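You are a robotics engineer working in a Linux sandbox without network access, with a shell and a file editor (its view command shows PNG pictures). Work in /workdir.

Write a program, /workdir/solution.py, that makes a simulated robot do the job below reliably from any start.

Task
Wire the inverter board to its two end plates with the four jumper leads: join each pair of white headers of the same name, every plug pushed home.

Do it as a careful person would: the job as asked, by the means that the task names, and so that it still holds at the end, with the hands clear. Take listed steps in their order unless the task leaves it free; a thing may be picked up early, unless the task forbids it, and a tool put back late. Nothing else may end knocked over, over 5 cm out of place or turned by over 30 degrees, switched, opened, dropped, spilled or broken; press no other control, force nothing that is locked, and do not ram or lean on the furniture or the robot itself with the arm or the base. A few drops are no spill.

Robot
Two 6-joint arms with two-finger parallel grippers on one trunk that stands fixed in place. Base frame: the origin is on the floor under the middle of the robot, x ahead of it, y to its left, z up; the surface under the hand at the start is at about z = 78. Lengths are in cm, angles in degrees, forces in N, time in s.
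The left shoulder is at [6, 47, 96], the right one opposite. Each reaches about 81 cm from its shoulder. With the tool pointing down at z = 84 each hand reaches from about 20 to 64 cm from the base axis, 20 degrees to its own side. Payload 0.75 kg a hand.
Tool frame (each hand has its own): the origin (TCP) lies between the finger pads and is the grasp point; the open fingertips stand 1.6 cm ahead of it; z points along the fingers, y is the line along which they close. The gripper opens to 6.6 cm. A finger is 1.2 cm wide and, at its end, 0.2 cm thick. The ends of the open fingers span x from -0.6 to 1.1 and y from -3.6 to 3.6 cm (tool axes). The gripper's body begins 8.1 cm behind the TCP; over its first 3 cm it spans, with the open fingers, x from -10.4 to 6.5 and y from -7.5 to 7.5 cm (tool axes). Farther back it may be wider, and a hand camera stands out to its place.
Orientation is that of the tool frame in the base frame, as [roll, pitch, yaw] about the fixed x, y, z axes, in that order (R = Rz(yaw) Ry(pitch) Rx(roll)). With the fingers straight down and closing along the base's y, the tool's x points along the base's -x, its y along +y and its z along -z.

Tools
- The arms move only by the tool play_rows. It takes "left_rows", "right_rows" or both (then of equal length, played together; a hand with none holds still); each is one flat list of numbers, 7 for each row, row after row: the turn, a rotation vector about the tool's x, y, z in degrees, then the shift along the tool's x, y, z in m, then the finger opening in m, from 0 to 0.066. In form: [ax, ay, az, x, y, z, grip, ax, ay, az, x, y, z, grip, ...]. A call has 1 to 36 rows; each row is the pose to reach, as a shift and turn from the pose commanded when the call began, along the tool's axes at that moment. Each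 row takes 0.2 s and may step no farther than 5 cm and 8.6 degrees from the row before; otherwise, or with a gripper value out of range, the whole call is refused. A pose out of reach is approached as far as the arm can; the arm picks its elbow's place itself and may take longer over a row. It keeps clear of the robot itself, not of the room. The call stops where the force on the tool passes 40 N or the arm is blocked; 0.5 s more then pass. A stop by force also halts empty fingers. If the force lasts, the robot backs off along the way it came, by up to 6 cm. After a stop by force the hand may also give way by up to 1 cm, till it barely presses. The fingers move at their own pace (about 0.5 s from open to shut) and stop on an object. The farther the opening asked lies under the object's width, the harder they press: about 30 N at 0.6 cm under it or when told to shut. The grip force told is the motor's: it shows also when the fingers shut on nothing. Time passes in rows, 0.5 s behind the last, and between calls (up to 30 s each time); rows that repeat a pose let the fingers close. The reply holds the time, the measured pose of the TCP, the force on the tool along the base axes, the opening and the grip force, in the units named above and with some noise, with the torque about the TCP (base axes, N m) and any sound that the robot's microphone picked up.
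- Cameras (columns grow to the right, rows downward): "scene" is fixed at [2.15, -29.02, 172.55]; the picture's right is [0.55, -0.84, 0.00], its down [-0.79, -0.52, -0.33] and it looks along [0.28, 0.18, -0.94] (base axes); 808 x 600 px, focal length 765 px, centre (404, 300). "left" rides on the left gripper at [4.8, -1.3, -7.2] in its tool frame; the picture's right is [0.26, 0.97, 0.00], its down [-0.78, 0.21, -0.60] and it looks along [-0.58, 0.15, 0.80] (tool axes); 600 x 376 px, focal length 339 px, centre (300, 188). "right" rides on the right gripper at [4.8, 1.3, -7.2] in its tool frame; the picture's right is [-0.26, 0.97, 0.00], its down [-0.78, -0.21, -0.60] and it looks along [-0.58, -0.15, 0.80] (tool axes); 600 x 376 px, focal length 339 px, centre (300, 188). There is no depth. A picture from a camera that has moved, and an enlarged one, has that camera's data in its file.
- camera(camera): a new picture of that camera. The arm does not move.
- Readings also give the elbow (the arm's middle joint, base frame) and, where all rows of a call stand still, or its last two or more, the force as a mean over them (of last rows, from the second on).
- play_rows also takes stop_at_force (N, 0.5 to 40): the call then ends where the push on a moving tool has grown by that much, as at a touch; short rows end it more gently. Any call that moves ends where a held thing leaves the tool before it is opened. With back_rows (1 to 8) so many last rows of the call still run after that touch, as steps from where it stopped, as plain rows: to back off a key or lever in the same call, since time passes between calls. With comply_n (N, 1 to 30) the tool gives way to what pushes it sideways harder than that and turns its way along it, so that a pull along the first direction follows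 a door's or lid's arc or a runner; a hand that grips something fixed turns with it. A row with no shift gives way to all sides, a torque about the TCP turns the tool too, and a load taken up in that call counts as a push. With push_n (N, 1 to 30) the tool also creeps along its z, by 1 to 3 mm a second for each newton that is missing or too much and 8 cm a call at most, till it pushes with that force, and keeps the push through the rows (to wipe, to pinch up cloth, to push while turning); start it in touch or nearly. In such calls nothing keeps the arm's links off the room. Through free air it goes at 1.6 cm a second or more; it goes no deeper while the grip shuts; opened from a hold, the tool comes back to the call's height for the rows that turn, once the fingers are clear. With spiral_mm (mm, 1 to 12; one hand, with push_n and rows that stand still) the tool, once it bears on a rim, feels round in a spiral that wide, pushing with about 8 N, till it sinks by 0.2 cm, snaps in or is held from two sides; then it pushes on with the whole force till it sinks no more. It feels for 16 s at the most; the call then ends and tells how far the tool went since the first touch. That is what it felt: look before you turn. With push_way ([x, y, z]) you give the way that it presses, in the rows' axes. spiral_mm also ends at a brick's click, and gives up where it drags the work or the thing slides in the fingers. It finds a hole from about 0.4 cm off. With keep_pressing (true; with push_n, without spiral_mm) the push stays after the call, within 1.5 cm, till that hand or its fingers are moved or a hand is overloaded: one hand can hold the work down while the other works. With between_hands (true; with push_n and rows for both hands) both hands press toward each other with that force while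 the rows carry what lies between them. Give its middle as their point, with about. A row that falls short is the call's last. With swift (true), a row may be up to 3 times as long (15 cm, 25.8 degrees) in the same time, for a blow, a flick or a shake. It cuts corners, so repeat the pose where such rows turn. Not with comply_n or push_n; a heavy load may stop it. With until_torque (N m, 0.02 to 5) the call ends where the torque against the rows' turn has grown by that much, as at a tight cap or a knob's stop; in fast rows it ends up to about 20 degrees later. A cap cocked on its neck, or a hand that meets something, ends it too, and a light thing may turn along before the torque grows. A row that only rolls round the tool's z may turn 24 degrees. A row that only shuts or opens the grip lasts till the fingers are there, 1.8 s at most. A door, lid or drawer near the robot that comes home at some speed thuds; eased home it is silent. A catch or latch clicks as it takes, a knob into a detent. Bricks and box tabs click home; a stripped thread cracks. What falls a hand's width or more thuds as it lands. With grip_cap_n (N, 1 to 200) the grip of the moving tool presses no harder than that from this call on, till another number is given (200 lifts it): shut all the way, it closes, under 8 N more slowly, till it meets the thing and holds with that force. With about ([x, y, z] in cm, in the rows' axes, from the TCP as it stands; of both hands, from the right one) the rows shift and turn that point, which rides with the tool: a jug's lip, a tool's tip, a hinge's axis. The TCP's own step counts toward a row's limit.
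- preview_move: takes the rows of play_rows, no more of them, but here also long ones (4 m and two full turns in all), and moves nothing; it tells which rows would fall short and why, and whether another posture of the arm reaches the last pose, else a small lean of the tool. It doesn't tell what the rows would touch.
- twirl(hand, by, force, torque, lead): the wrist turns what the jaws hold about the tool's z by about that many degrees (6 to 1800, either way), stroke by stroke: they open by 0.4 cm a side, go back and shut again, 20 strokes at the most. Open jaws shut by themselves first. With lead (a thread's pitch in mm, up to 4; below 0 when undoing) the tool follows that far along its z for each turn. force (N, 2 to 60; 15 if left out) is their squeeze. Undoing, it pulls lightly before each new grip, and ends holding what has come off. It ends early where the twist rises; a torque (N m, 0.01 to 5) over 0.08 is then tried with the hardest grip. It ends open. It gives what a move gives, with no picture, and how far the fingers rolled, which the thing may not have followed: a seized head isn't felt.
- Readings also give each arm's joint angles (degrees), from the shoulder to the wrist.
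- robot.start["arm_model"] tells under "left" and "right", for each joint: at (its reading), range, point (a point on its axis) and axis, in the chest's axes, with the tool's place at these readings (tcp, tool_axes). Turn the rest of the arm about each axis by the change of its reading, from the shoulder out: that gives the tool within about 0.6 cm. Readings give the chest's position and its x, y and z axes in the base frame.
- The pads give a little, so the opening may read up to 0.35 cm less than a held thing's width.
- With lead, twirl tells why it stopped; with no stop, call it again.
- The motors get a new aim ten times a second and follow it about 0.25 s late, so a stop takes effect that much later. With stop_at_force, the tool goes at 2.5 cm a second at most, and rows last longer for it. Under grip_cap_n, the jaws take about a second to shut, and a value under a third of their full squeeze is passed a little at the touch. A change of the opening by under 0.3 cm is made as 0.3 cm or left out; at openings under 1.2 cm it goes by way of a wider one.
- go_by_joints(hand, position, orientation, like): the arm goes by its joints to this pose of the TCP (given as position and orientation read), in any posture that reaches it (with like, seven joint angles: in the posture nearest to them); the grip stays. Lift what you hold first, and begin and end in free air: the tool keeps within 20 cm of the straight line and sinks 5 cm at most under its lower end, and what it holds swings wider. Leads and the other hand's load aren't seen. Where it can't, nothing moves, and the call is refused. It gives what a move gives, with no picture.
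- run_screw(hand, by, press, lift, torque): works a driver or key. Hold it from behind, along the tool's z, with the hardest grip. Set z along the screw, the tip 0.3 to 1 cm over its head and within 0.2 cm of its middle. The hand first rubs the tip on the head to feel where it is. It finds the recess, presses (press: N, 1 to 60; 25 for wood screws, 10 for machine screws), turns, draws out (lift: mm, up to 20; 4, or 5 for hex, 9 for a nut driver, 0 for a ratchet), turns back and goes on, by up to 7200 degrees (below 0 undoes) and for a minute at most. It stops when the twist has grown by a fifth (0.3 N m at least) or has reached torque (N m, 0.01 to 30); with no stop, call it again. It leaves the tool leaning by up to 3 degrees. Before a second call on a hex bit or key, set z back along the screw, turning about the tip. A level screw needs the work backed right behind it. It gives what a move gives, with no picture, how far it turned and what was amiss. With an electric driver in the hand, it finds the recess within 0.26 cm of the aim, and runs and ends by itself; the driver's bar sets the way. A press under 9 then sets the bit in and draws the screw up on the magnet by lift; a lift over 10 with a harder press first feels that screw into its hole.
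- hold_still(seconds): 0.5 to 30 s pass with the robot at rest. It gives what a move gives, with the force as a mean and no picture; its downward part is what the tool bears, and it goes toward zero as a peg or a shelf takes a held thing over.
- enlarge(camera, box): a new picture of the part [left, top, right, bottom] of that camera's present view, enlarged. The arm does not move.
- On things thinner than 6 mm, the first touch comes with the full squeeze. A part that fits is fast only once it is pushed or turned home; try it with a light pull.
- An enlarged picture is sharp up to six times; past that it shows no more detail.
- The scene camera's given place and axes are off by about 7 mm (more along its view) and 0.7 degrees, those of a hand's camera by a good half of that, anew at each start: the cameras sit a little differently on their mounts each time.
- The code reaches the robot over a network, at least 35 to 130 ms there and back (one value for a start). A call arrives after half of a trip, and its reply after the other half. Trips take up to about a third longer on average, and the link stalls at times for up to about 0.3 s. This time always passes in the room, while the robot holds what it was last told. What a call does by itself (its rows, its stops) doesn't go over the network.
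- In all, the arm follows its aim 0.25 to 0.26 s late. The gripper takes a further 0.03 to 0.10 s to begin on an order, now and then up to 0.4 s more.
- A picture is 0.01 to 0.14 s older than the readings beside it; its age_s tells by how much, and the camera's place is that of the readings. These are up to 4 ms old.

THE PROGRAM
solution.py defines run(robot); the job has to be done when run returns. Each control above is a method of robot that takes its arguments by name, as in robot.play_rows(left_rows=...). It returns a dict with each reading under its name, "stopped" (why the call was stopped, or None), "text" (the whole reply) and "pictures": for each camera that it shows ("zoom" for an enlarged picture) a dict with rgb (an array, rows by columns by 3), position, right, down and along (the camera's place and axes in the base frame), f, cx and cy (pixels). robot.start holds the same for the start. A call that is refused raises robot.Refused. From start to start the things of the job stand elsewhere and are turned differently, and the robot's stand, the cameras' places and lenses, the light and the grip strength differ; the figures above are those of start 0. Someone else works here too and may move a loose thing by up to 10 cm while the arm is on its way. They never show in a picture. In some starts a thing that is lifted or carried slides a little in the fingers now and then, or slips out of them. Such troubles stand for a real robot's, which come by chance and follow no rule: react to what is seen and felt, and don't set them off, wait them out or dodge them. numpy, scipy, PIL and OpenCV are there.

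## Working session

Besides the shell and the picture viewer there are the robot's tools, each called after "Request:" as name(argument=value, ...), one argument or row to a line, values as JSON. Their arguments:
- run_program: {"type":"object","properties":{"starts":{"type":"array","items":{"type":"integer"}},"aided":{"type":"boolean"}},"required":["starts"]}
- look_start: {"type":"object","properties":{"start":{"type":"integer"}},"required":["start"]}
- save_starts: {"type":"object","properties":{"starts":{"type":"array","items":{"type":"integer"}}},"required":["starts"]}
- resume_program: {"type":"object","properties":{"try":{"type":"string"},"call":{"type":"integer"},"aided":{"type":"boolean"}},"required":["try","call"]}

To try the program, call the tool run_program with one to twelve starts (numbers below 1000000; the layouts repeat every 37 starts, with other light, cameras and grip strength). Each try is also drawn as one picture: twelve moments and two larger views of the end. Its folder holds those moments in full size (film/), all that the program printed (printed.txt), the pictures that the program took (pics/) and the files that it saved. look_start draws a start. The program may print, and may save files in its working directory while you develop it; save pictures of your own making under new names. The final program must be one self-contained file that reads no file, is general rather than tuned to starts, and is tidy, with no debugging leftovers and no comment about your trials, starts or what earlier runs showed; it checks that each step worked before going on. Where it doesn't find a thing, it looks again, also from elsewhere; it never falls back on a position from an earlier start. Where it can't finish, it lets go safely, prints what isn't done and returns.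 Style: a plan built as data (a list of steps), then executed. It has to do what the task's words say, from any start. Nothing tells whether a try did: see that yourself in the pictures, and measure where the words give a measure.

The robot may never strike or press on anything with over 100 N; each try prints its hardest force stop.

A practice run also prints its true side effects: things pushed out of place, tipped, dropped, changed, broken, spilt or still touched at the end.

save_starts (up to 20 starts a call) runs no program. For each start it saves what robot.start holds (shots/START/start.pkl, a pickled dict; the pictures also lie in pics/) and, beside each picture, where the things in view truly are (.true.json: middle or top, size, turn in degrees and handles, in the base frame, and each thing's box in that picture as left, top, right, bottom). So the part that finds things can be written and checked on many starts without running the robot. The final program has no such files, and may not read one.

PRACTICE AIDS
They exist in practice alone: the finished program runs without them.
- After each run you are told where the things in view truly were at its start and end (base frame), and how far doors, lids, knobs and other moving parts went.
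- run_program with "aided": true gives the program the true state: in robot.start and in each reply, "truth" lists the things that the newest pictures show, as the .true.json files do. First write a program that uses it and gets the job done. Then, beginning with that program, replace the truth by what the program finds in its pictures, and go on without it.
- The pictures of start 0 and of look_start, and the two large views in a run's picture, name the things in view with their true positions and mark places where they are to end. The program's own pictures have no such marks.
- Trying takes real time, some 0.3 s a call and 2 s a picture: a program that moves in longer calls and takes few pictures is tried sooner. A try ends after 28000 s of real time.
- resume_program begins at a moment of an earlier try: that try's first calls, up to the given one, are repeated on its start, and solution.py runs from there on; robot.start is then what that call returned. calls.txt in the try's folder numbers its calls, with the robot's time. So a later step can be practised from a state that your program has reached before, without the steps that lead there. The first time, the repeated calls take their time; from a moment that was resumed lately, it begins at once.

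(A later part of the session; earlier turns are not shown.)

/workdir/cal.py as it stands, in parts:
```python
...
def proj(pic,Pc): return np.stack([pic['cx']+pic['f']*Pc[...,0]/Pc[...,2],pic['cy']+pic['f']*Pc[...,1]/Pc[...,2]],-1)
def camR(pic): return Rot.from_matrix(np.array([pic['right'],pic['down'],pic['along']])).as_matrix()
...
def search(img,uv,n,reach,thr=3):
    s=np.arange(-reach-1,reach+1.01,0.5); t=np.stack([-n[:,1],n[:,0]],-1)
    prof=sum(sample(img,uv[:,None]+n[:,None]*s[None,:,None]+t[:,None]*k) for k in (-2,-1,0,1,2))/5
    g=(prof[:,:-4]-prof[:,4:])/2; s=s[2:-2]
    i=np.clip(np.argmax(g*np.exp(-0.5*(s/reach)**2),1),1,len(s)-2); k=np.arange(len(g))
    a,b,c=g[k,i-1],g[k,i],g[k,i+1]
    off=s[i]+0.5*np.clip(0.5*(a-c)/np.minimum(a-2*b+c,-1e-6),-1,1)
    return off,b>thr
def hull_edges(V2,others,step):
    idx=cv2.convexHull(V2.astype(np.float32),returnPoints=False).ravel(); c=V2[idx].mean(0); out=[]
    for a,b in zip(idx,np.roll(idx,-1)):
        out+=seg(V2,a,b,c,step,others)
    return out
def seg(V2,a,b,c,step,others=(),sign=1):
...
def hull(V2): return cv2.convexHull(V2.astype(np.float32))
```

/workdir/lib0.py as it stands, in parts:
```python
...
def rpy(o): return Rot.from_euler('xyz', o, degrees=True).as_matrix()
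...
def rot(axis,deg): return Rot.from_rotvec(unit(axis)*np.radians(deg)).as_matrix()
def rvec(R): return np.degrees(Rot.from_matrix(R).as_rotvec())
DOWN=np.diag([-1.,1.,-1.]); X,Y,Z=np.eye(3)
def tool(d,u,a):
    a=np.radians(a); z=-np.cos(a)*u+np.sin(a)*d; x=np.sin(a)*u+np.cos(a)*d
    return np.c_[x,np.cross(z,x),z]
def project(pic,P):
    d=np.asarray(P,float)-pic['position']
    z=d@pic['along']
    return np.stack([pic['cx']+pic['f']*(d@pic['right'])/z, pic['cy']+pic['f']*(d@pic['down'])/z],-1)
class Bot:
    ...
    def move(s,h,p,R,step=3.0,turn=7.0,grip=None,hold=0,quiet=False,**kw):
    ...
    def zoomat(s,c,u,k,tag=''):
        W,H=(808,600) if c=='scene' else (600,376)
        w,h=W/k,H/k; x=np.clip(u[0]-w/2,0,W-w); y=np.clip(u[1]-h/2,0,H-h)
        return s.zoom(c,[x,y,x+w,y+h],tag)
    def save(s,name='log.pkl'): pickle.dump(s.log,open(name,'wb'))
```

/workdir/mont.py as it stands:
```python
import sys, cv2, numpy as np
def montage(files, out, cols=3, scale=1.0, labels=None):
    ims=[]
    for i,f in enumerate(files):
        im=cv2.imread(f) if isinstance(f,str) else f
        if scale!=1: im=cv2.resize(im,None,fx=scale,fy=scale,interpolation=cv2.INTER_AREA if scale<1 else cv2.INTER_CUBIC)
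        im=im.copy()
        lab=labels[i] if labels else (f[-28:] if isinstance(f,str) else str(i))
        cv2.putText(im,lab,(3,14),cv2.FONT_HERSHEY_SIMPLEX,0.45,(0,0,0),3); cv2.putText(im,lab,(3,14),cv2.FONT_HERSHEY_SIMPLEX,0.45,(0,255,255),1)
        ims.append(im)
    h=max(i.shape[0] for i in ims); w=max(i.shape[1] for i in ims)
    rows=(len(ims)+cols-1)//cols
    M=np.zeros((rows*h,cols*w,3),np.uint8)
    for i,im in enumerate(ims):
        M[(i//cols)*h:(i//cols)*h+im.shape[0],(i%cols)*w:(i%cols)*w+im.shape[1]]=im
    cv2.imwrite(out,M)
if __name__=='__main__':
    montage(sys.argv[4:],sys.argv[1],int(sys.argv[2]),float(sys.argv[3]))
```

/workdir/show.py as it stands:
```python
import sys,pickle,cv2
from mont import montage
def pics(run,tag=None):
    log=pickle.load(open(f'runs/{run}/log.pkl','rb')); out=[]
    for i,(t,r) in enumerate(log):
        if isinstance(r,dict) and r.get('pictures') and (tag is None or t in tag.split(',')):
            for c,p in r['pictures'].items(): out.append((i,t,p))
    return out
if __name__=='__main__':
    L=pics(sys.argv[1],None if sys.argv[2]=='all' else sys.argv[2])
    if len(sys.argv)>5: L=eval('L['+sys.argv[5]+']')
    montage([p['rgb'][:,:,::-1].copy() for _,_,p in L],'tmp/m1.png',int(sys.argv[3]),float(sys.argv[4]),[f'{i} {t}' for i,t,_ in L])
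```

View /workdir/tmp/m1.png

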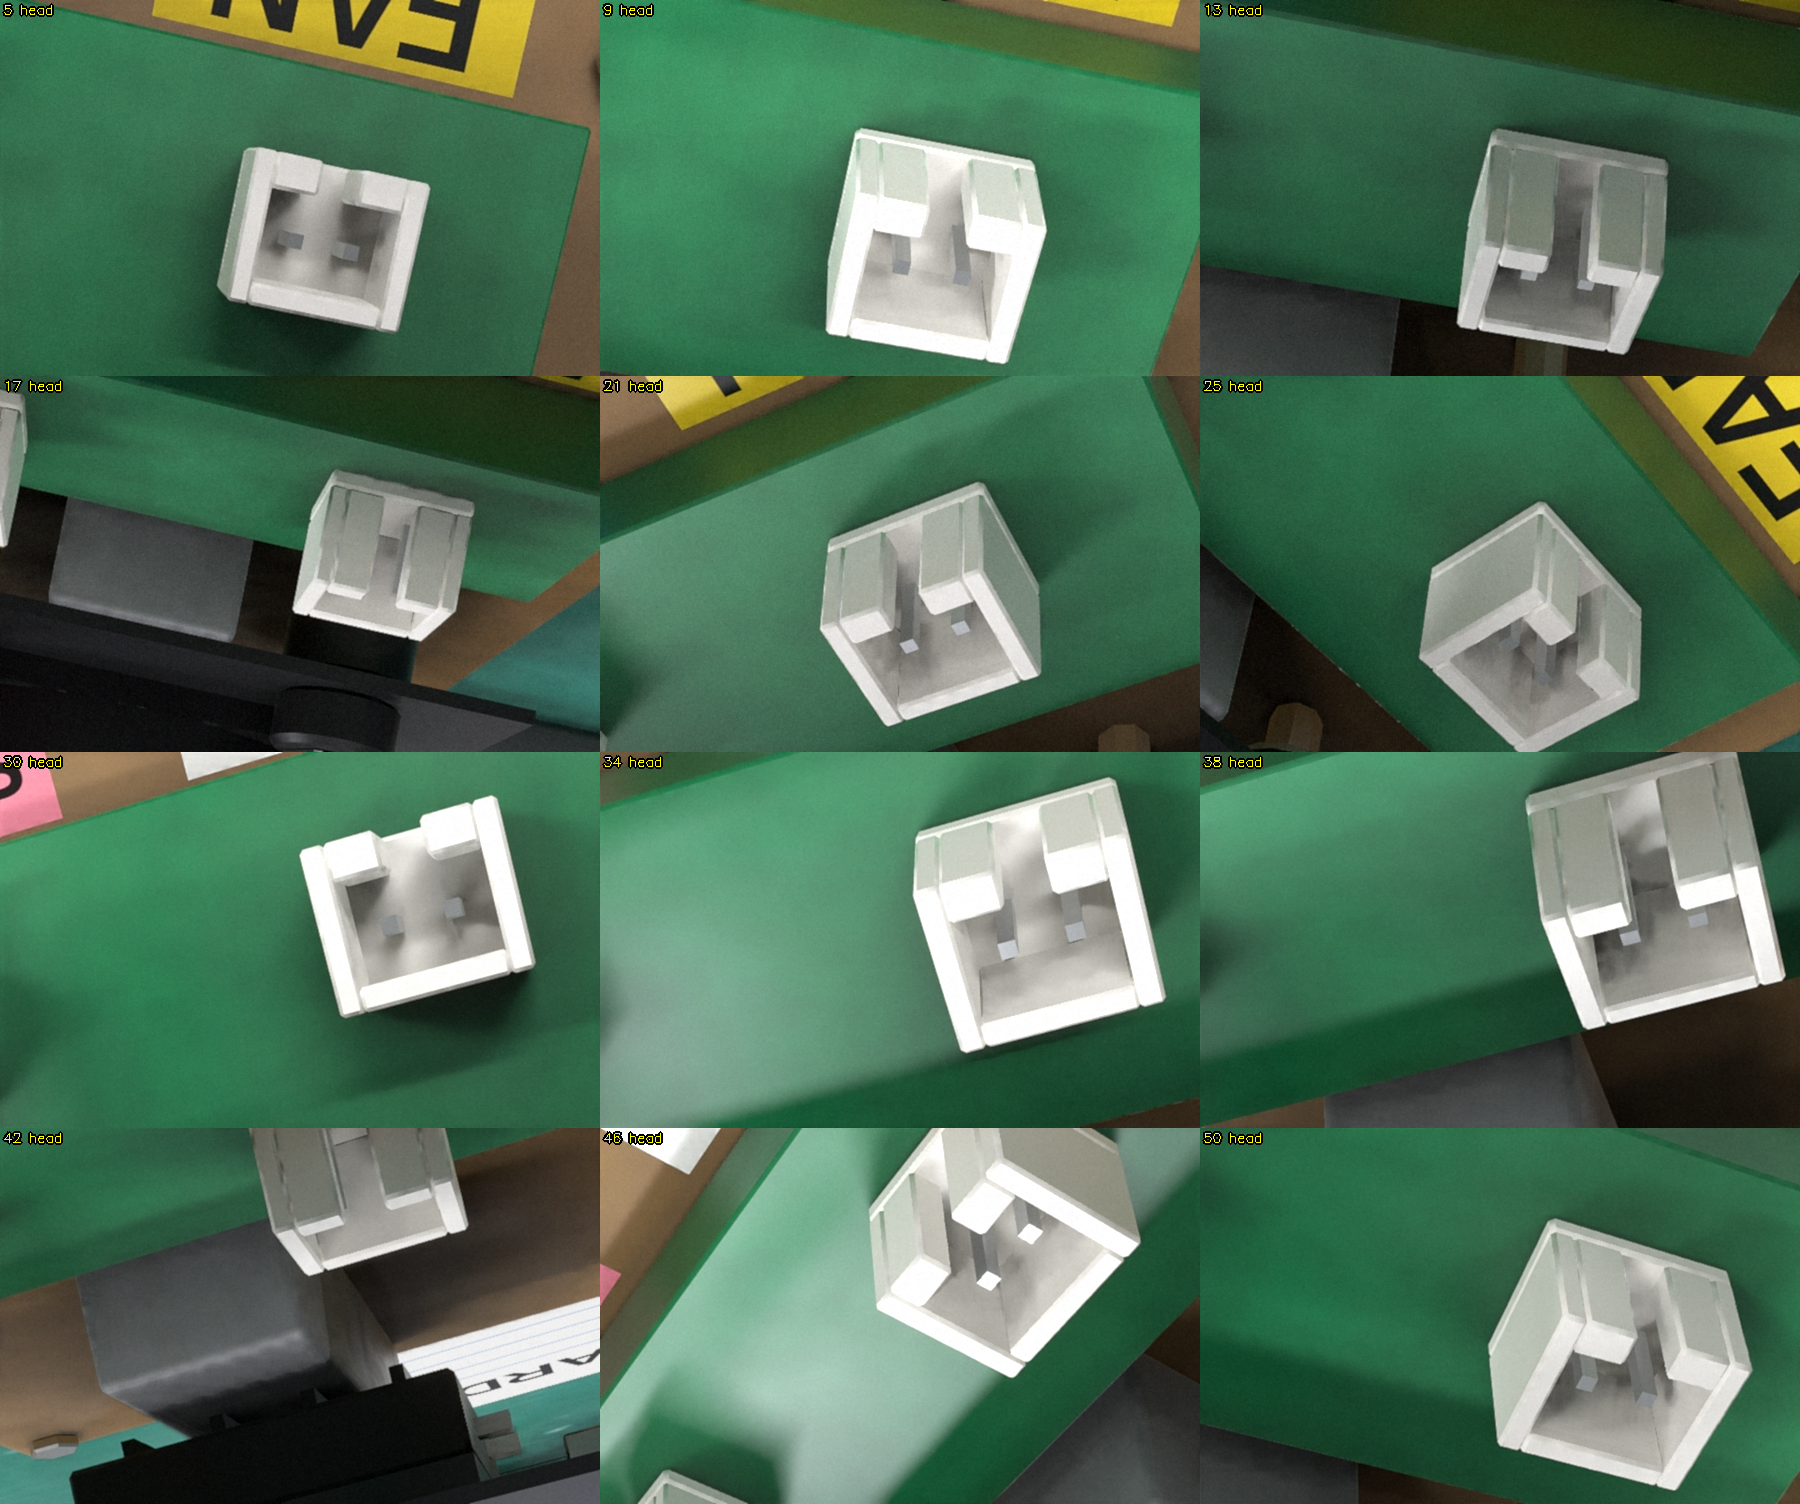

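```bash
cd /workdir; cat > calhead.py <<'EOF'
exec(open('cal.py').read())
names=dict(hw=0.65,hd=0.55,z0=0.8,z1=1.7,c=0.03,lx=-1.85,lw=1.5,lh=0.5,iw=0.5,ib=0.4,if_=-0.3,sl=0.17,ic=0.0)
YS=np.array([18,14,8,4,-4,-8,-14,-18.])
def verts(m):
    body=[]
    for sx,sy,(z,sz) in itertools.product((1,-1),(1,-1),((m['z0'],-1),(m['z1'],1))):
        for k in range(3):
            v=np.array([sx*m['hd'],sy*m['hw'],z])-m['c']*np.array([sx,sy,sz]); v[k]+=m['c']*[sx,sy,sz][k]; body.append(v)
    lab=[[m['lx']+a*m['lh'],b*m['lw'],0] for a,b in ((1,1),(1,-1),(-1,-1),(-1,1))]
    z=m['z1']-0.015
    inner=[[m['if_'],m['sl'],z],[m['if_'],m['iw'],z],[m['ib'],m['iw'],z],[m['ib'],-m['iw'],z],[m['if_'],-m['iw'],z],[m['if_'],-m['sl'],z],[-m['hd'],m['sl'],z],[-m['hd'],-m['sl'],z]]
    one=np.array(body+lab+inner)
    return np.concatenate([one+[0,y,0] for y in YS])
NV=36
A=[p for _,_,p in pics('007_start0','head')]; views=[A[i:i+2] for i in range(0,len(A),2)]
tgt=[0]*6+[6]*6+[5]*6
O=np.array([38.7,-13.3,78.6]); poses=[]
for v,k in zip(views,tgt):
    p=v[0]; C=camR(p); t=C@(O-p['position']); H=np.array([0,YS[k],1.3]); hc=C@H+t
    im=p['rgb'].astype(int); mk=((im.min(2)>90)&(im[...,0]>im[...,1]*0.88)&(im[...,0]<im[...,1]*1.15)).astype(np.uint8)
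    mk=cv2.morphologyEx(mk,cv2.MORPH_CLOSE,np.ones((7,7)))
    n,lab,st,ce=cv2.connectedComponentsWithStats(mk); u0=proj(p,hc)
    ok=[i for i in range(1,n) if 2500<st[i,4]<16000]; u=min((ce[i] for i in ok),key=lambda c:np.linalg.norm(c-u0),default=u0)
    t=t+np.r_[(u-u0)/p['f']*hc[2],0]
    poses.append(np.r_[Rot.from_matrix(C).as_rotvec(),C@H+t])
poses=np.array(poses); m=dict(names)
def cam(pose,V,k): return (V-[0,YS[k],1.3])@Rot.from_rotvec(pose[:3]).as_matrix().T+pose[3:]
use=list(range(len(views)))
for it,reach in enumerate([16,14,12,10,8,6,4,4,3,3,3,3]):
    V=verts(m); obs=[]
    for vi in use:
      pose=poses[vi]; k=tgt[vi]
      for p in views[vi]:
        Vc=cam(pose,V,k); V2=proj(p,Vc); rgb=p['rgb'].astype(np.float32)
        S=[[],[]]
        for j in range(8):
            o=j*NV
            if Vc[o:o+NV,2].min()<2 or np.abs(V2[o]-[300,188]).max()>500: continue
            S[0]+=[(a+o,b+o,t,n) for a,b,t,n in hull_edges(V2[o:o+24],[],5)]
            for a in range(4): S[1]+=seg(V2,o+24+a,o+24+(a+1)%4,V2[o+24:o+28].mean(0),8)
            if it>6 and p['f']>1300:
                for a in range(5): S[0]+=seg(V2,o+28+a,o+29+a,V2[o+28:o+34].mean(0),5,sign=-1)
                S[0]+=seg(V2,o+28,o+34,V2[[o+28,o+33]].mean(0),5,sign=-1)+seg(V2,o+33,o+35,V2[[o+28,o+33]].mean(0),5,sign=-1)
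        for s_,img in zip(S,(rgb.min(2),rgb.max(2))):
            if not s_: continue
            a,b,t,n=[np.array(x) for x in zip(*s_)]
            uv=proj(p,cam(pose,V[a]+(V[b]-V[a])*t[:,None],k)); off,ok=search(cv2.GaussianBlur(img,(0,0),0.7),uv,n,reach*(p['f']/700 if it<5 else 1),5)
            ok&=(uv[:,1]<370)&(uv[:,1]>5)&(uv[:,0]>5)&(uv[:,0]<595)
            obs.append((vi,p,a[ok],b[ok],t[ok],n[ok],(uv+n*off[:,None])[ok]))
    free=[k for k in names if k not in('lw','ic') and (it>6 or k not in ('iw','ib','if_','sl','c'))] if it>=2 else []
    def res(x):
        mm=dict(m); mm.update(zip(free,x)); V=verts(mm); r=[]; ps=x[len(free):].reshape(-1,6)
        for vi,p,a,b,t,n,uv in obs:
            r.append(((proj(p,cam(ps[vi],V[a]+(V[b]-V[a])*t[:,None],tgt[vi]))-uv)*n).sum(1))
        return np.concatenate(r)
    s=least_squares(res,np.r_[[m[k] for k in free],poses.ravel()],loss='cauchy',f_scale=max(0.4,reach/6),max_nfev=8)
    m.update(zip(free,s.x)); poses=s.x[len(free):].reshape(-1,6); print(it,np.median(np.abs(s.fun)))
print({k:round(float(v),3) for k,v in m.items()})
ims=[]; V=verts(m)
for v,pose,k in zip(views,poses,tgt):
    p=v[0]; im=p['rgb'][:,:,::-1].copy(); Vc=cam(pose,V,k); V2=proj(p,Vc)
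    for j in range(8):
        o=j*NV
        if Vc[o:o+NV,2].min()<2: continue
        for h in (V2[o:o+24],V2[o+24:o+28],V2[o+28:o+34]): cv2.polylines(im,[((hull(h)-0.5)*16).astype(np.int32)],True,(0,0,255),1,cv2.LINE_AA,4)
    ims.append(im); C=camR(p); R=Rot.from_rotvec(pose[:3]).as_matrix()
    print('rot err',rvec(C.T@R),'seen at',C.T@pose[3:]+p['position'],'dist',pose[5].round(2))
montage(ims[:12],'tmp/m1.png',3)
EOF
time python3 calhead.py
```

```text
0 4.694414066082217
1 2.928938483016149
2 1.8321810924727944
3 1.3563865345836947
4 0.8437095243331912
5 0.3585660617209452
6 0.31606553264177073
7 0.38222269639702217
8 0.28900779532136717
9 0.28434289661384105
10 0.25432640300435444
11 0.2008564596261705
{'hw': 0.644, 'hd': 0.549, 'z0': 0.781, 'z1': 1.798, 'c': 0.02, 'lx': -1.909, 'lw': 1.5, 'lh': 0.503, 'iw': 0.48, 'ib': 0.383, 'if_': -0.298, 'sl': 0.146, 'ic': 0.0}
rot err [-0.4   1.23  1.69] seen at [39.03  4.94 79.89] dist 12.69
rot err [-0.85  1.13  2.44] seen at [39.15  5.04 79.85] dist 11.81
rot err [-1.31  1.37  2.57] seen at [39.28  5.28 79.92] dist 12.34
rot err [-1.65  1.1   2.26] seen at [39.36  5.53 80.03] dist 12.37
rot err [-1.12  1.35  2.51] seen at [39.19  4.75 79.95] dist 12.67
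rot err [-1.22  0.9   2.35] seen at [38.95  5.45 79.83] dist 12.79
rot err [ 1.5  -0.93  1.7 ] seen at [ 38.71 -26.39  80.81] dist 11.26
rot err [ 0.82 -1.23  2.14] seen at [ 38.37 -26.32  80.91] dist 10.47
rot err [-0.09  3.74 -0.11] seen at [ 38.78 -26.13  79.69] dist 11.69
rot err [ 0.13 -5.31  3.9 ] seen at [ 38.79 -26.66  79.42] dist 11.4
rot err [-3.71  5.53 -0.33] seen at [ 38.95 -26.64  79.62] dist 12.1
rot err [ 0.2  -1.42  2.  ] seen at [ 38.12 -26.81  80.89] dist 10.97
rot err [1.02 2.06 1.72] seen at [ 38.68 -20.39  80.19] dist 11.8
rot err [ 0.67 12.29  2.21] seen at [ 38.82 -20.23  79.68] dist 11.6
rot err [0.06 2.36 0.27] seen at [ 38.79 -20.08  79.65] dist 11.64
rot err [-3.39 -3.65 -1.55] seen at [ 38.86 -21.12  79.94] dist 11.42
rot err [-9.65 -7.32 -1.62] seen at [ 37.98 -24.32  81.81] dist 12.36
rot err [3.64 0.99 4.26] seen at [ 38.21 -20.62  80.59] dist 11.19
real	0m25.575s
user	0m34.044s
sys	0m0.166s
```

View /workdir/tmp/m1.png

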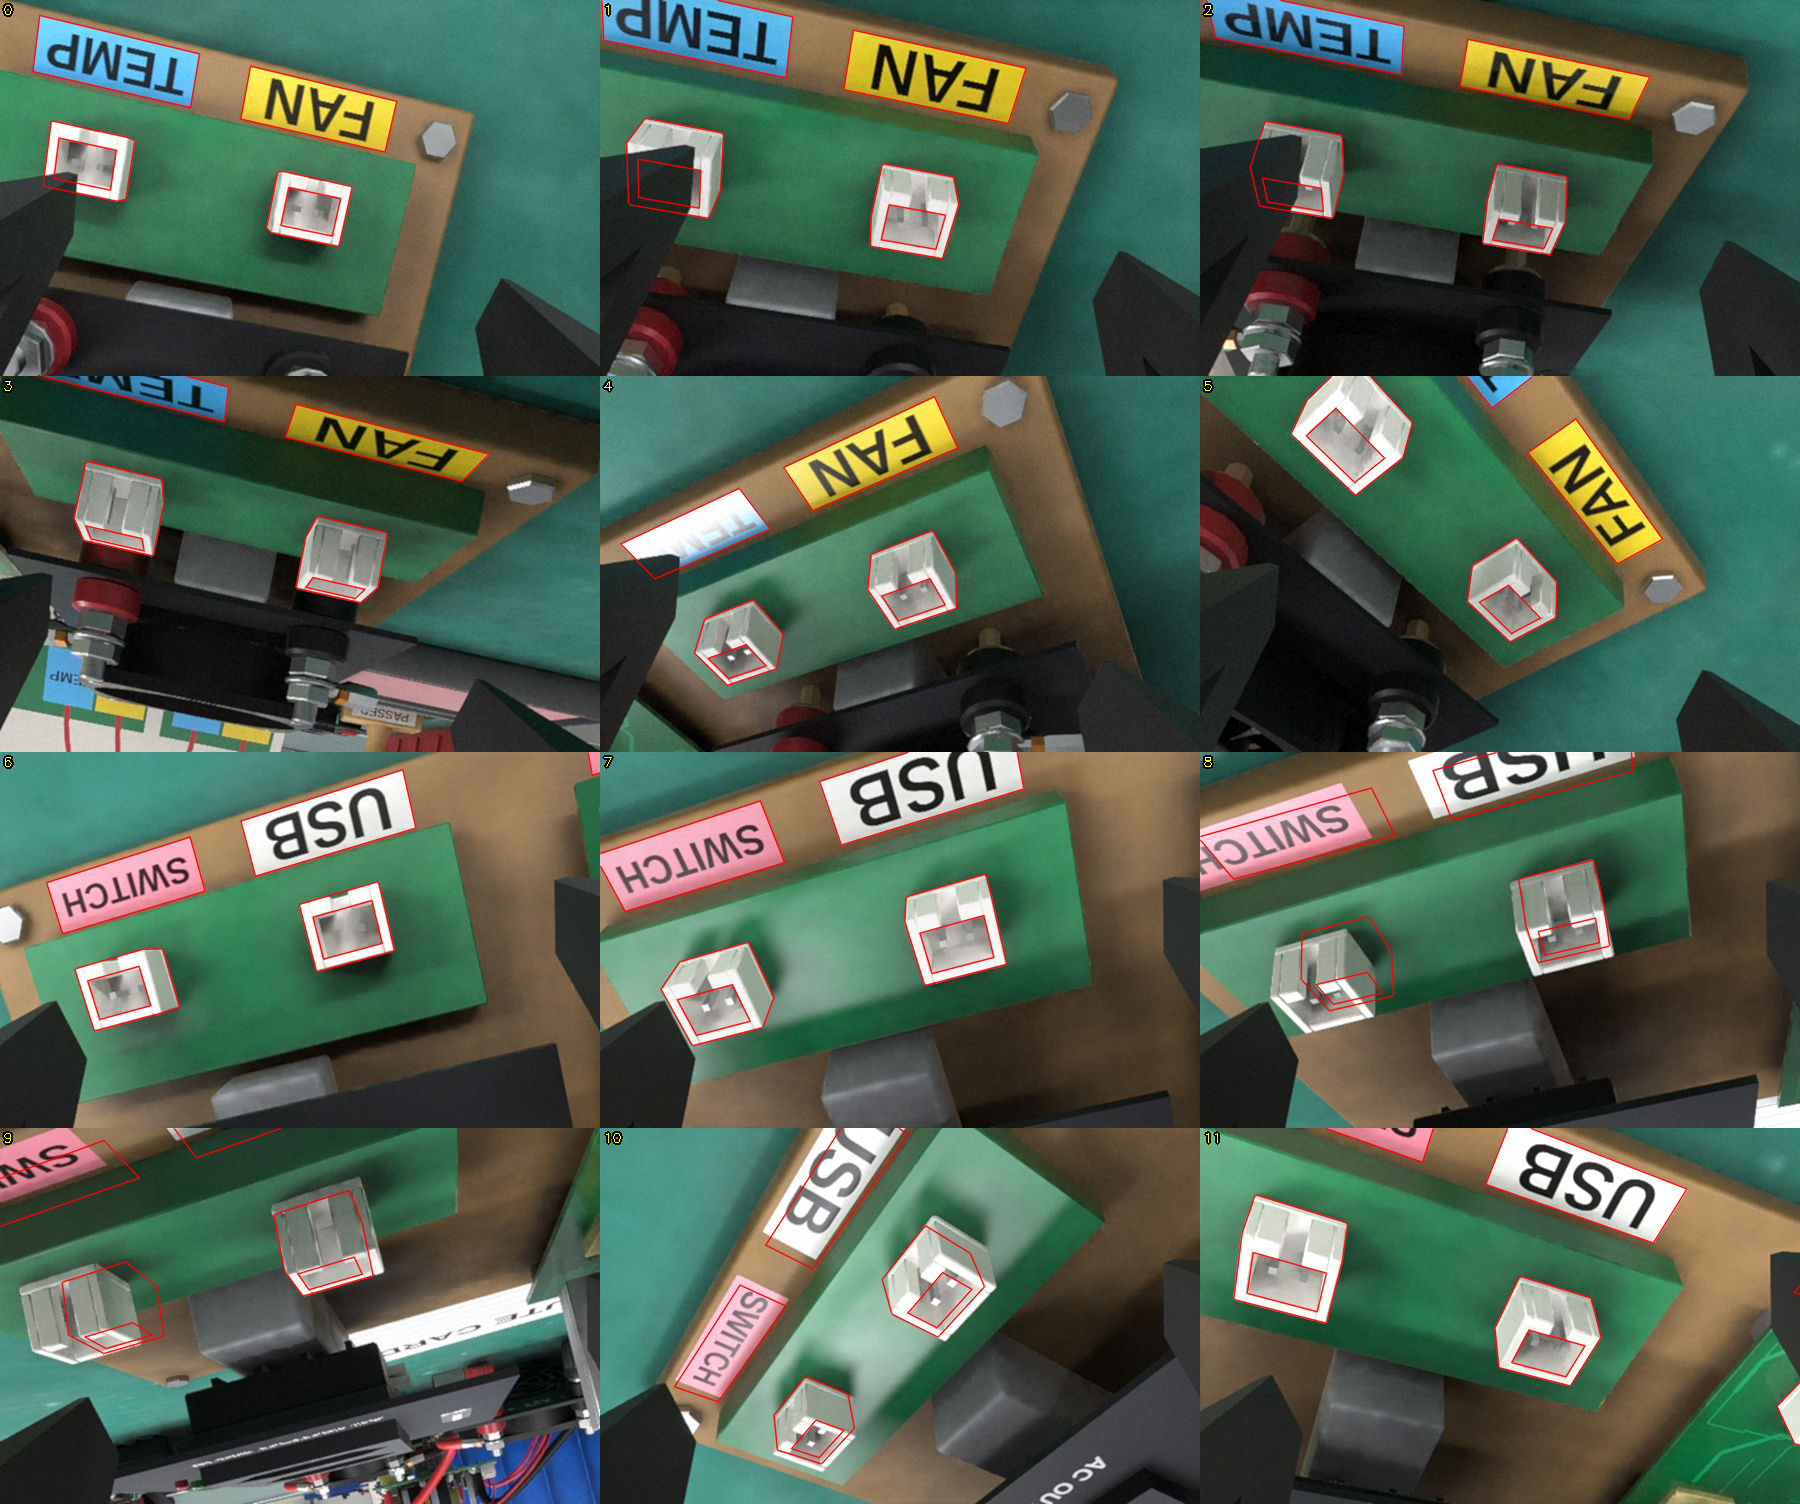

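```bash
cd /workdir; cat > exp.py <<'EOF'
def run(robot):
    b=Bot(robot)
    b.move('left',[28,8,95],DOWN)
    # right camera looks along +y at the left fingers
    R=tool(-Y,Z,-56)
    b.move('right',[30,-20,100],DOWN)
    b.move('right',[30,-12,96],R)
    b.move('right',[30,-4,95],R)
    for g in (0.066,0.011):
        b.move('left',[28,8,95],DOWN,grip=g,hold=4)
        p=b.cam('right','f'); u=project(p,b.pose('left')[0]); b.zoomat('right',u,3,'f')
    b.move('left',[28,8,95],rot(Z,90)@DOWN,grip=0.011,hold=4)
    p=b.cam('right','f'); u=project(p,b.pose('left')[0]); b.zoomat('right',u,3,'f')
    b.move('left',[28,15,95],DOWN)
    p=b.cam('scene','s'); u=project(p,b.pose('left')[0]+Z*7); b.zoomat('scene',u,2,'s')
    b.move('right',[30,-20,100],DOWN)
    b.move('left',[30,15,86],tool(Y,Z,20))
    for g in (0.066,0.04,0.02,0.011,0.0):
        b.move('left',[30,15,86],tool(Y,Z,20),grip=g,hold=4)
        b.cam('left','own'); b.zoomat('left',[300,150],2.2,'own')
    b.save()
EOF
cat lib0.py kin.py exp.py > solution.py
```

```text
(no output)
```

Request:
run_program(
  starts=[1],
)

```text
start 1: the program ran to its end; ended at 35 s after 33 calls; force stops 0; side effects: none; picture: runs/008_start1/film.png
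truly, at the start (base frame, cm): jumper lead middle [27.8, 11.8, 78.2]; white jumper plug middle [28.5, 22.3, 78.4], turned 176.0 degrees; white jumper plug middle [27.1, 1.4, 78.4], turned -4.0 degrees; jumper lead middle [26.6, -16.6, 78.2]; white jumper plug middle [26.5, -6.1, 78.4], turned -180.0 degrees; white jumper plug middle [26.6, -27.0, 78.4], turned 0.0 degrees; jumper lead middle [33.7, 13.2, 78.2]; white jumper plug middle [35.7, 23.5, 78.4], turned 169.0 degrees; white jumper plug middle [31.8, 2.9, 78.4], turned -11.0 degrees; jumper lead middle [33.5, -17.9, 78.2]; white jumper plug middle [30.4, -7.9, 78.4], turned -163.0 degrees; white jumper plug middle [36.6, -27.9, 78.4], turned 17.0 degrees; wiring chart middle [53.1, 6.5, 84.2], turned -90.0 degrees; route card middle [53.8, -13.0, 78.1], turned -87.0 degrees; terminal knob middle [57.8, 13.5, 79.1], turned -90.0 degrees; fan plate of the leaning inverter of the left stac middle [61.4, 11.1, 79.8], turned -90.0 degrees
truly, at the end (base frame, cm): jumper lead middle [27.8, 11.8, 78.2]; white jumper plug middle [28.5, 22.3, 78.4], turned 176.0 degrees; white jumper plug middle [27.1, 1.4, 78.4], turned -4.0 degrees; jumper lead middle [26.6, -16.6, 78.2]; white jumper plug middle [26.5, -6.1, 78.4], turned -180.0 degrees; white jumper plug middle [26.6, -27.0, 78.4], turned 0.0 degrees; jumper lead middle [33.7, 13.2, 78.2]; white jumper plug middle [35.7, 23.5, 78.4], turned 169.0 degrees; white jumper plug middle [31.8, 2.9, 78.4], turned -11.0 degrees; jumper lead middle [33.5, -17.9, 78.2]; white jumper plug middle [30.4, -7.9, 78.4], turned -163.0 degrees; white jumper plug middle [36.6, -27.9, 78.4], turned 17.0 degrees; wiring chart middle [53.1, 6.5, 84.2], turned -90.0 degrees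; terminal knob middle [57.8, 13.5, 79.1], turned -90.0 degrees; ink pad middle [59.0, 23.8, 78.8], turned -90.0 degrees; fan plate of the leaning inverter of the left stac middle [61.4, 11.1, 79.8], turned -90.0 degrees
move left [28.  8. 95.] err [ 0.16 -0.17  0.71] [-0.5 -0.3 -0.1] F [1.6, -1.8, 5.7] w 6.59 0.0 None t 1.4
move right [ 30. -20. 100.] err [ 0.13  0.1  -0.28] [-0.6  0.4 -0.2] F [7.9, 8.6, 1.0] w 6.59 0.1 None t 2.5
move right [ 30. -12.  96.] err [-0.23 -0.08  0.06] [-0.2  -0.39  0.02] F [-5.8, -3.8, 1.7] w 6.59 0.1 None t 6.1
move right [30. -4. 95.] err [-0.17 -0.35  0.02] [-0.2  -0.34  0.3 ] F [-5.1, -6.2, 1.9] w 6.59 0.1 None t 7.2
move left [28.  8. 95.] err [ 0.14 -0.11  0.48] [-0.3 -0.2 -0. ] F [0.2, -0.2, 3.1] w 6.59 0.1 None t 8.8
move left [28.  8. 95.] err [ 0.16 -0.14  0.41] [-0.4 -0.3  0.1] F [2.4, -3.6, 4.5] w 1.11 0.0 None t 10.9
move left [28.  8. 95.] err [ 0.12 -0.08  0.28] [-0.3 -0.2 -0.2] F [-3.5, 3.7, 0.6] w 1.11 0.0 None t 14.9
move left [28. 15. 95.] err [ 0.11 -0.08 -0.4 ] [0.3 0.4 0.2] F [7.3, -11.1, 0.2] w 1.11 0.1 None t 18.3
move right [ 30. -20. 100.] err [-0.23  0.04  0.02] [ 0.3 -0.3  0.6] F [-6.2, -6.5, -3.2] w 6.59 0.1 None t 22.0
move left [30. 15. 86.] err [-0.1   0.16  0.27] [-0.2  -0.19  0.33] F [-4.6, 7.3, 2.4] w 1.11 0.0 None t 25.4
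move left [30. 15. 86.] err [-0.07 -0.02  0.12] [-0.2 -0.   0.2] F [-4.9, 7.4, 1.4] w 6.59 0.0 None t 27.3
move left [30. 15. 86.] err [-0.05 -0.03  0.12] [-0.2  -0.09  0.17] F [-1.3, 3.6, 1.9] w 3.99 0.1 None t 29.2
move left [30. 15. 86.] err [-0.03 -0.03  0.12] [-0.2  -0.09  0.17] F [-1.3, 3.4, 2.5] w 1.99 0.1 None t 31.1
move left [30. 15. 86.] err [-0.02 -0.03  0.1 ] [-0.2  -0.19  0.13] F [-3.3, 3.3, 2.2] w 1.09 0.0 None t 33.0
move left [30. 15. 86.] err [-0.01 -0.05  0.1 ] [-0.2  -0.19  0.23] F [-2.0, 3.0, 1.3] w 0.0 26.1 None t 34.8
```

```bash
cd /workdir; python3 - <<'EOF'
from show import *
L=pics('008_start1','f')+pics('008_start1','own')[1::2]
S=pics('008_start1','s')[1]
ims=[p['rgb'][:,:,::-1].copy() for _,_,p in L]+[cv2.resize(S[2]['rgb'][:,:,::-1],(506,376))]
ims=[(255*(i/255.)**0.7).astype('uint8') for i in ims]
montage(ims,'tmp/m1.png',3,1)
EOF
```

```text
(no output)
```

View /workdir/tmp/m1.png

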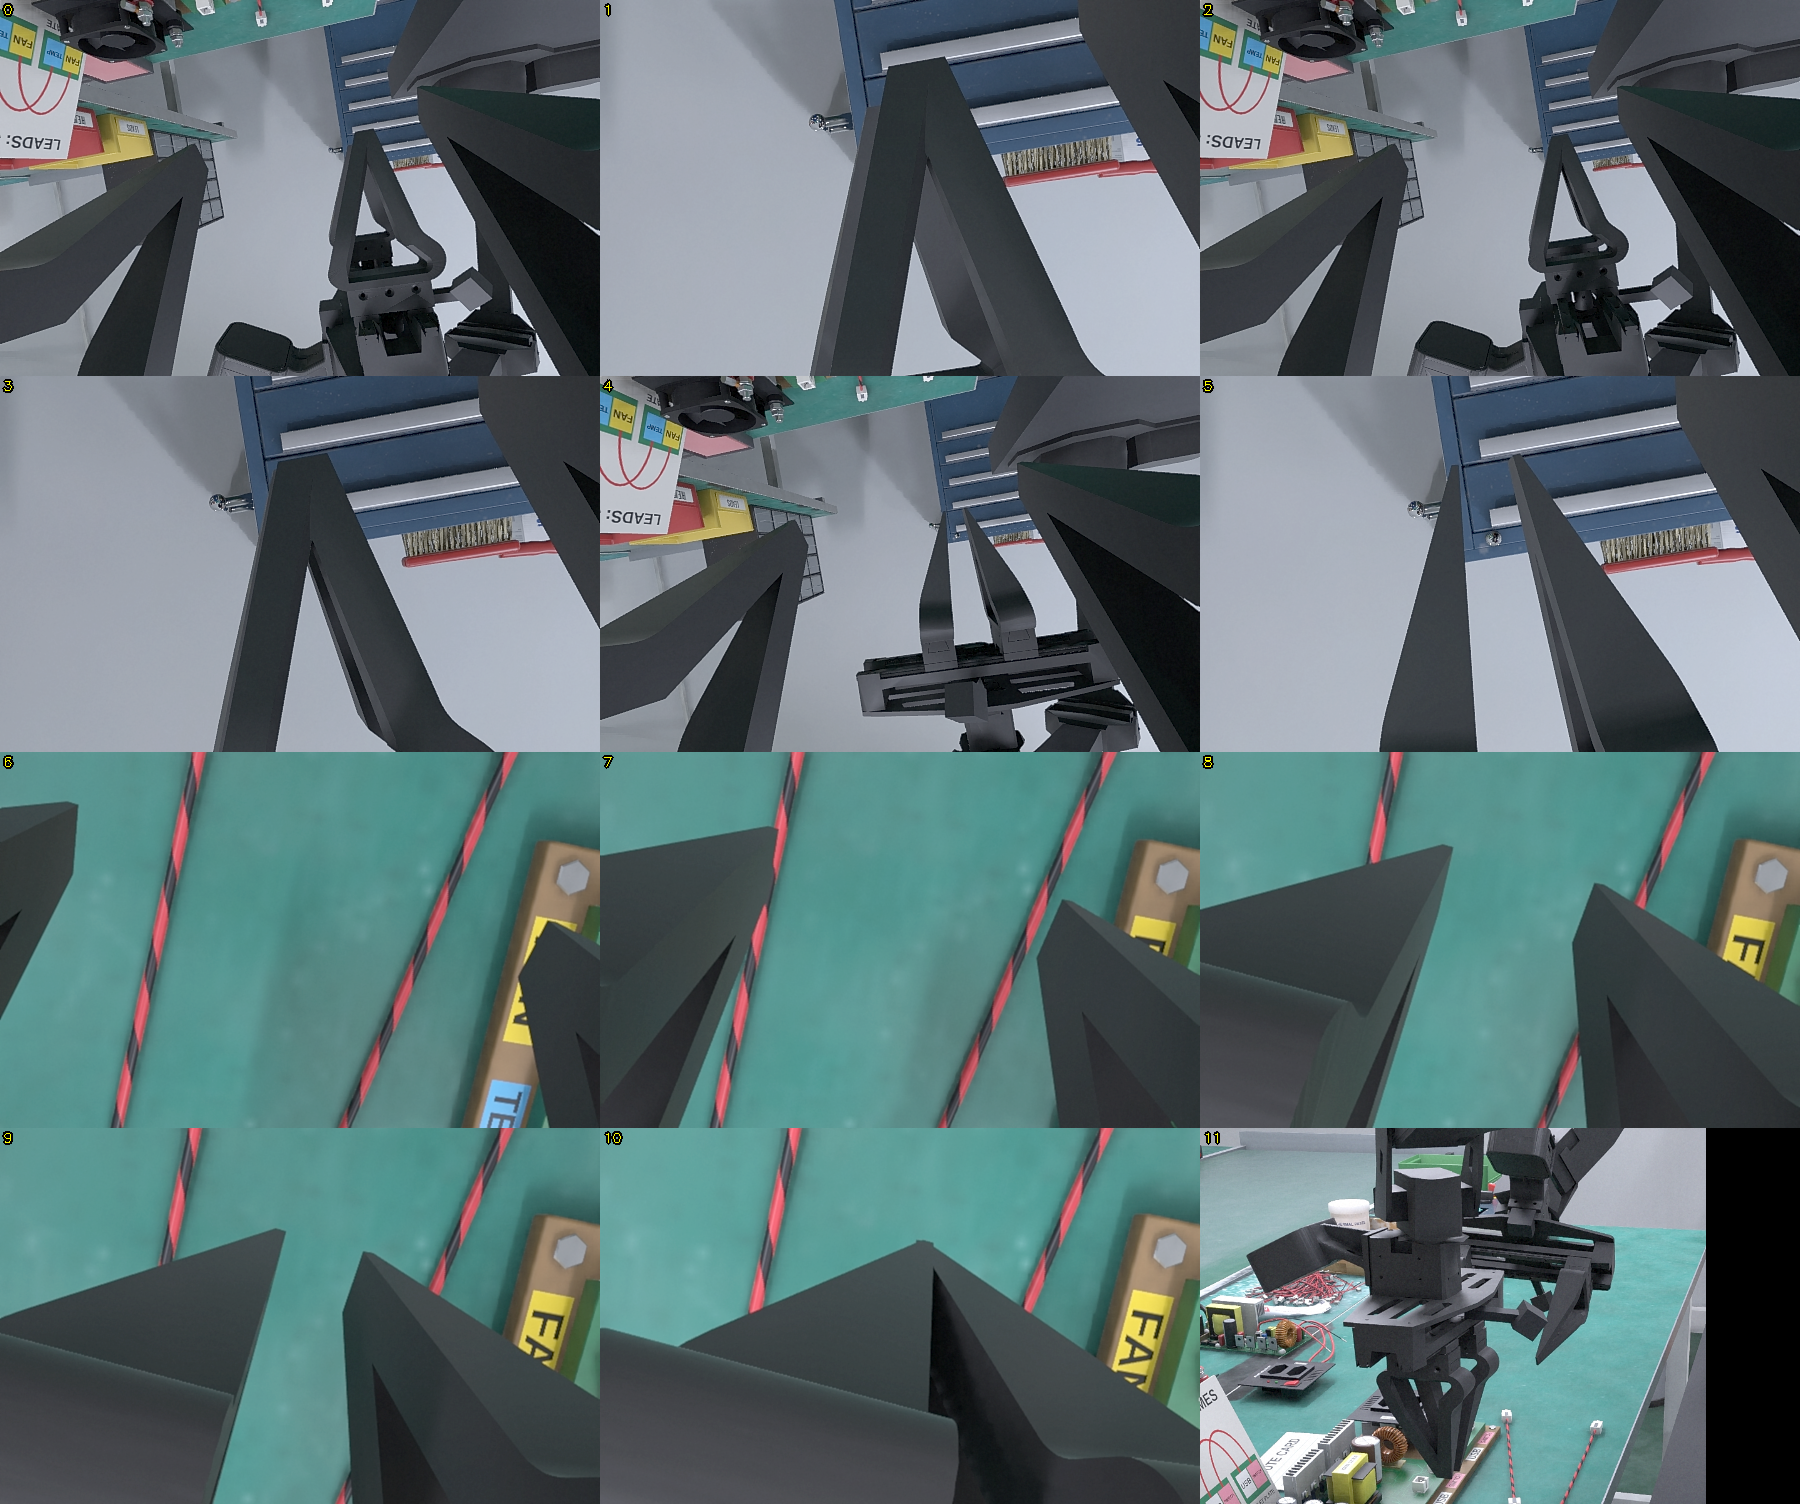

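```bash
cd /workdir; cat > calfing.py <<'EOF'
exec(open('cal.py').read())
names=dict(x0=-0.52,x1=0.55,th=0.15,s0=0.03,s1=0.33,so=0.25,si=0.03,gap=0.0)
def verts(m,w):
    out=[]
    for sy in (1,-1):
        for back in (0,2.0):
            for x in (m['x0']-m['s0']*back,m['x1']+m['s1']*back):
                for y in (m['si']*back,m['th']+m['so']*back): out.append([x,sy*(w/2+m['gap']+y),1.6-back])
    return np.array(out)
def load(run,tag):
    log=pickle.load(open(f'runs/{run}/log.pkl','rb')); out=[]; last=None
    for t,r in log:
        if 'left_position' in r: last=r
        if t==tag and 'zoom' in r['pictures']: out.append((r['pictures']['zoom'],last))
    return out
sets=[load('008_start1','own')[:4]]
def nominal(p,r,h='left'):
    R=rpy(r[h+'_orientation']); C=camR(p); return C@R, C@(np.array(r[h+'_position'])-p['position'])
print(nominal(*sets[0][0]))
R0,t0=nominal(*sets[0][0]); print('cam in tool',-R0.T@t0)
def cam(pose,V): return V@(Rot.from_rotvec(pose[:3]).as_matrix()@R0).T+t0+pose[3:]
m=dict(names); pose=np.zeros(6)
for it,reach in enumerate([30,25,20,14,10,6,4,4,3,3]):
    obs=[]
    for p,r in sets[0]:
        w=r['left_grip_width']; V=verts(m,w); V2=proj(p,cam(pose,V)); img=cv2.GaussianBlur(255-p['rgb'].max(2).astype(np.float32),(0,0),0.7)
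        S=[(a+o,b+o,t,n) for o in (0,8) for a,b,t,n in hull_edges(V2[o:o+8],[],4) if a<4 or b<4]
        a,b,t,n=[np.array(x) for x in zip(*S)]
        uv=proj(p,cam(pose,V[a]+(V[b]-V[a])*t[:,None])); off,ok=search(img,uv,n,reach,8)
        ok&=(uv[:,1]<370)&(uv[:,1]>5)&(uv[:,0]>5)&(uv[:,0]<595)
        obs.append((p,w,a[ok],b[ok],t[ok],n[ok],(uv+n*off[:,None])[ok]))
    free=[k for k in names if k not in('x0',)] if it>=2 else []
    def res(x):
        mm=dict(m); mm.update(zip(free,x)); r=[]; ps=x[len(free):]
        for p,w,a,b,t,n,uv in obs:
            V=verts(mm,w); r.append(((proj(p,cam(ps,V[a]+(V[b]-V[a])*t[:,None]))-uv)*n).sum(1))
        return np.concatenate(r+[ps[:3]*300])
    s=least_squares(res,np.r_[[m[k] for k in free],pose],loss='soft_l1',f_scale=max(0.4,reach/6),max_nfev=15)
    m.update(zip(free,s.x)); pose=s.x[len(free):]; print(it,np.median(np.abs(s.fun)))
print({k:round(float(v),3) for k,v in m.items()},np.degrees(pose[:3]),pose[3:],R0.T@pose[3:])
ims=[]
for p,r in sets[0]:
    im=p['rgb'][:,:,::-1].copy(); V2=proj(p,cam(pose,verts(m,r['left_grip_width'])))
    for h in (V2[:8],V2[8:]): cv2.polylines(im,[((hull(h)-0.5)*16).astype(np.int32)],True,(0,255,255),1,cv2.LINE_AA,4)
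    ims.append(im)
montage(ims,'tmp/m1.png',2)
EOF
time python3 calfing.py
```

```text
(array([[ 0.26,  0.97, -0.  ],
       [-0.78,  0.2 , -0.6 ],
       [-0.58,  0.15,  0.8 ]]), array([ 0.1 , -0.23,  8.87]))
cam in tool [ 4.9  -1.41 -7.26]
0 3.4301878158931856
1 1.3207357904639916
2 0.4363004913996056
3 0.36167723532232454
4 0.18640585631608755
5 0.15429765858147274
6 0.15099555474119203
7 0.14837662449177863
8 0.1499328905050777
9 0.1503592211530542
{'x0': -0.52, 'x1': 0.479, 'th': 0.166, 's0': 0.354, 's1': 0.188, 'so': 0.454, 'si': 0.095, 'gap': -0.002} [-0.02 -0.19 -0.08] [ 0.12 -0.59  0.23] [0.35 0.04 0.54]
real	0m0.856s
user	0m0.974s
sys	0m0.052s
```

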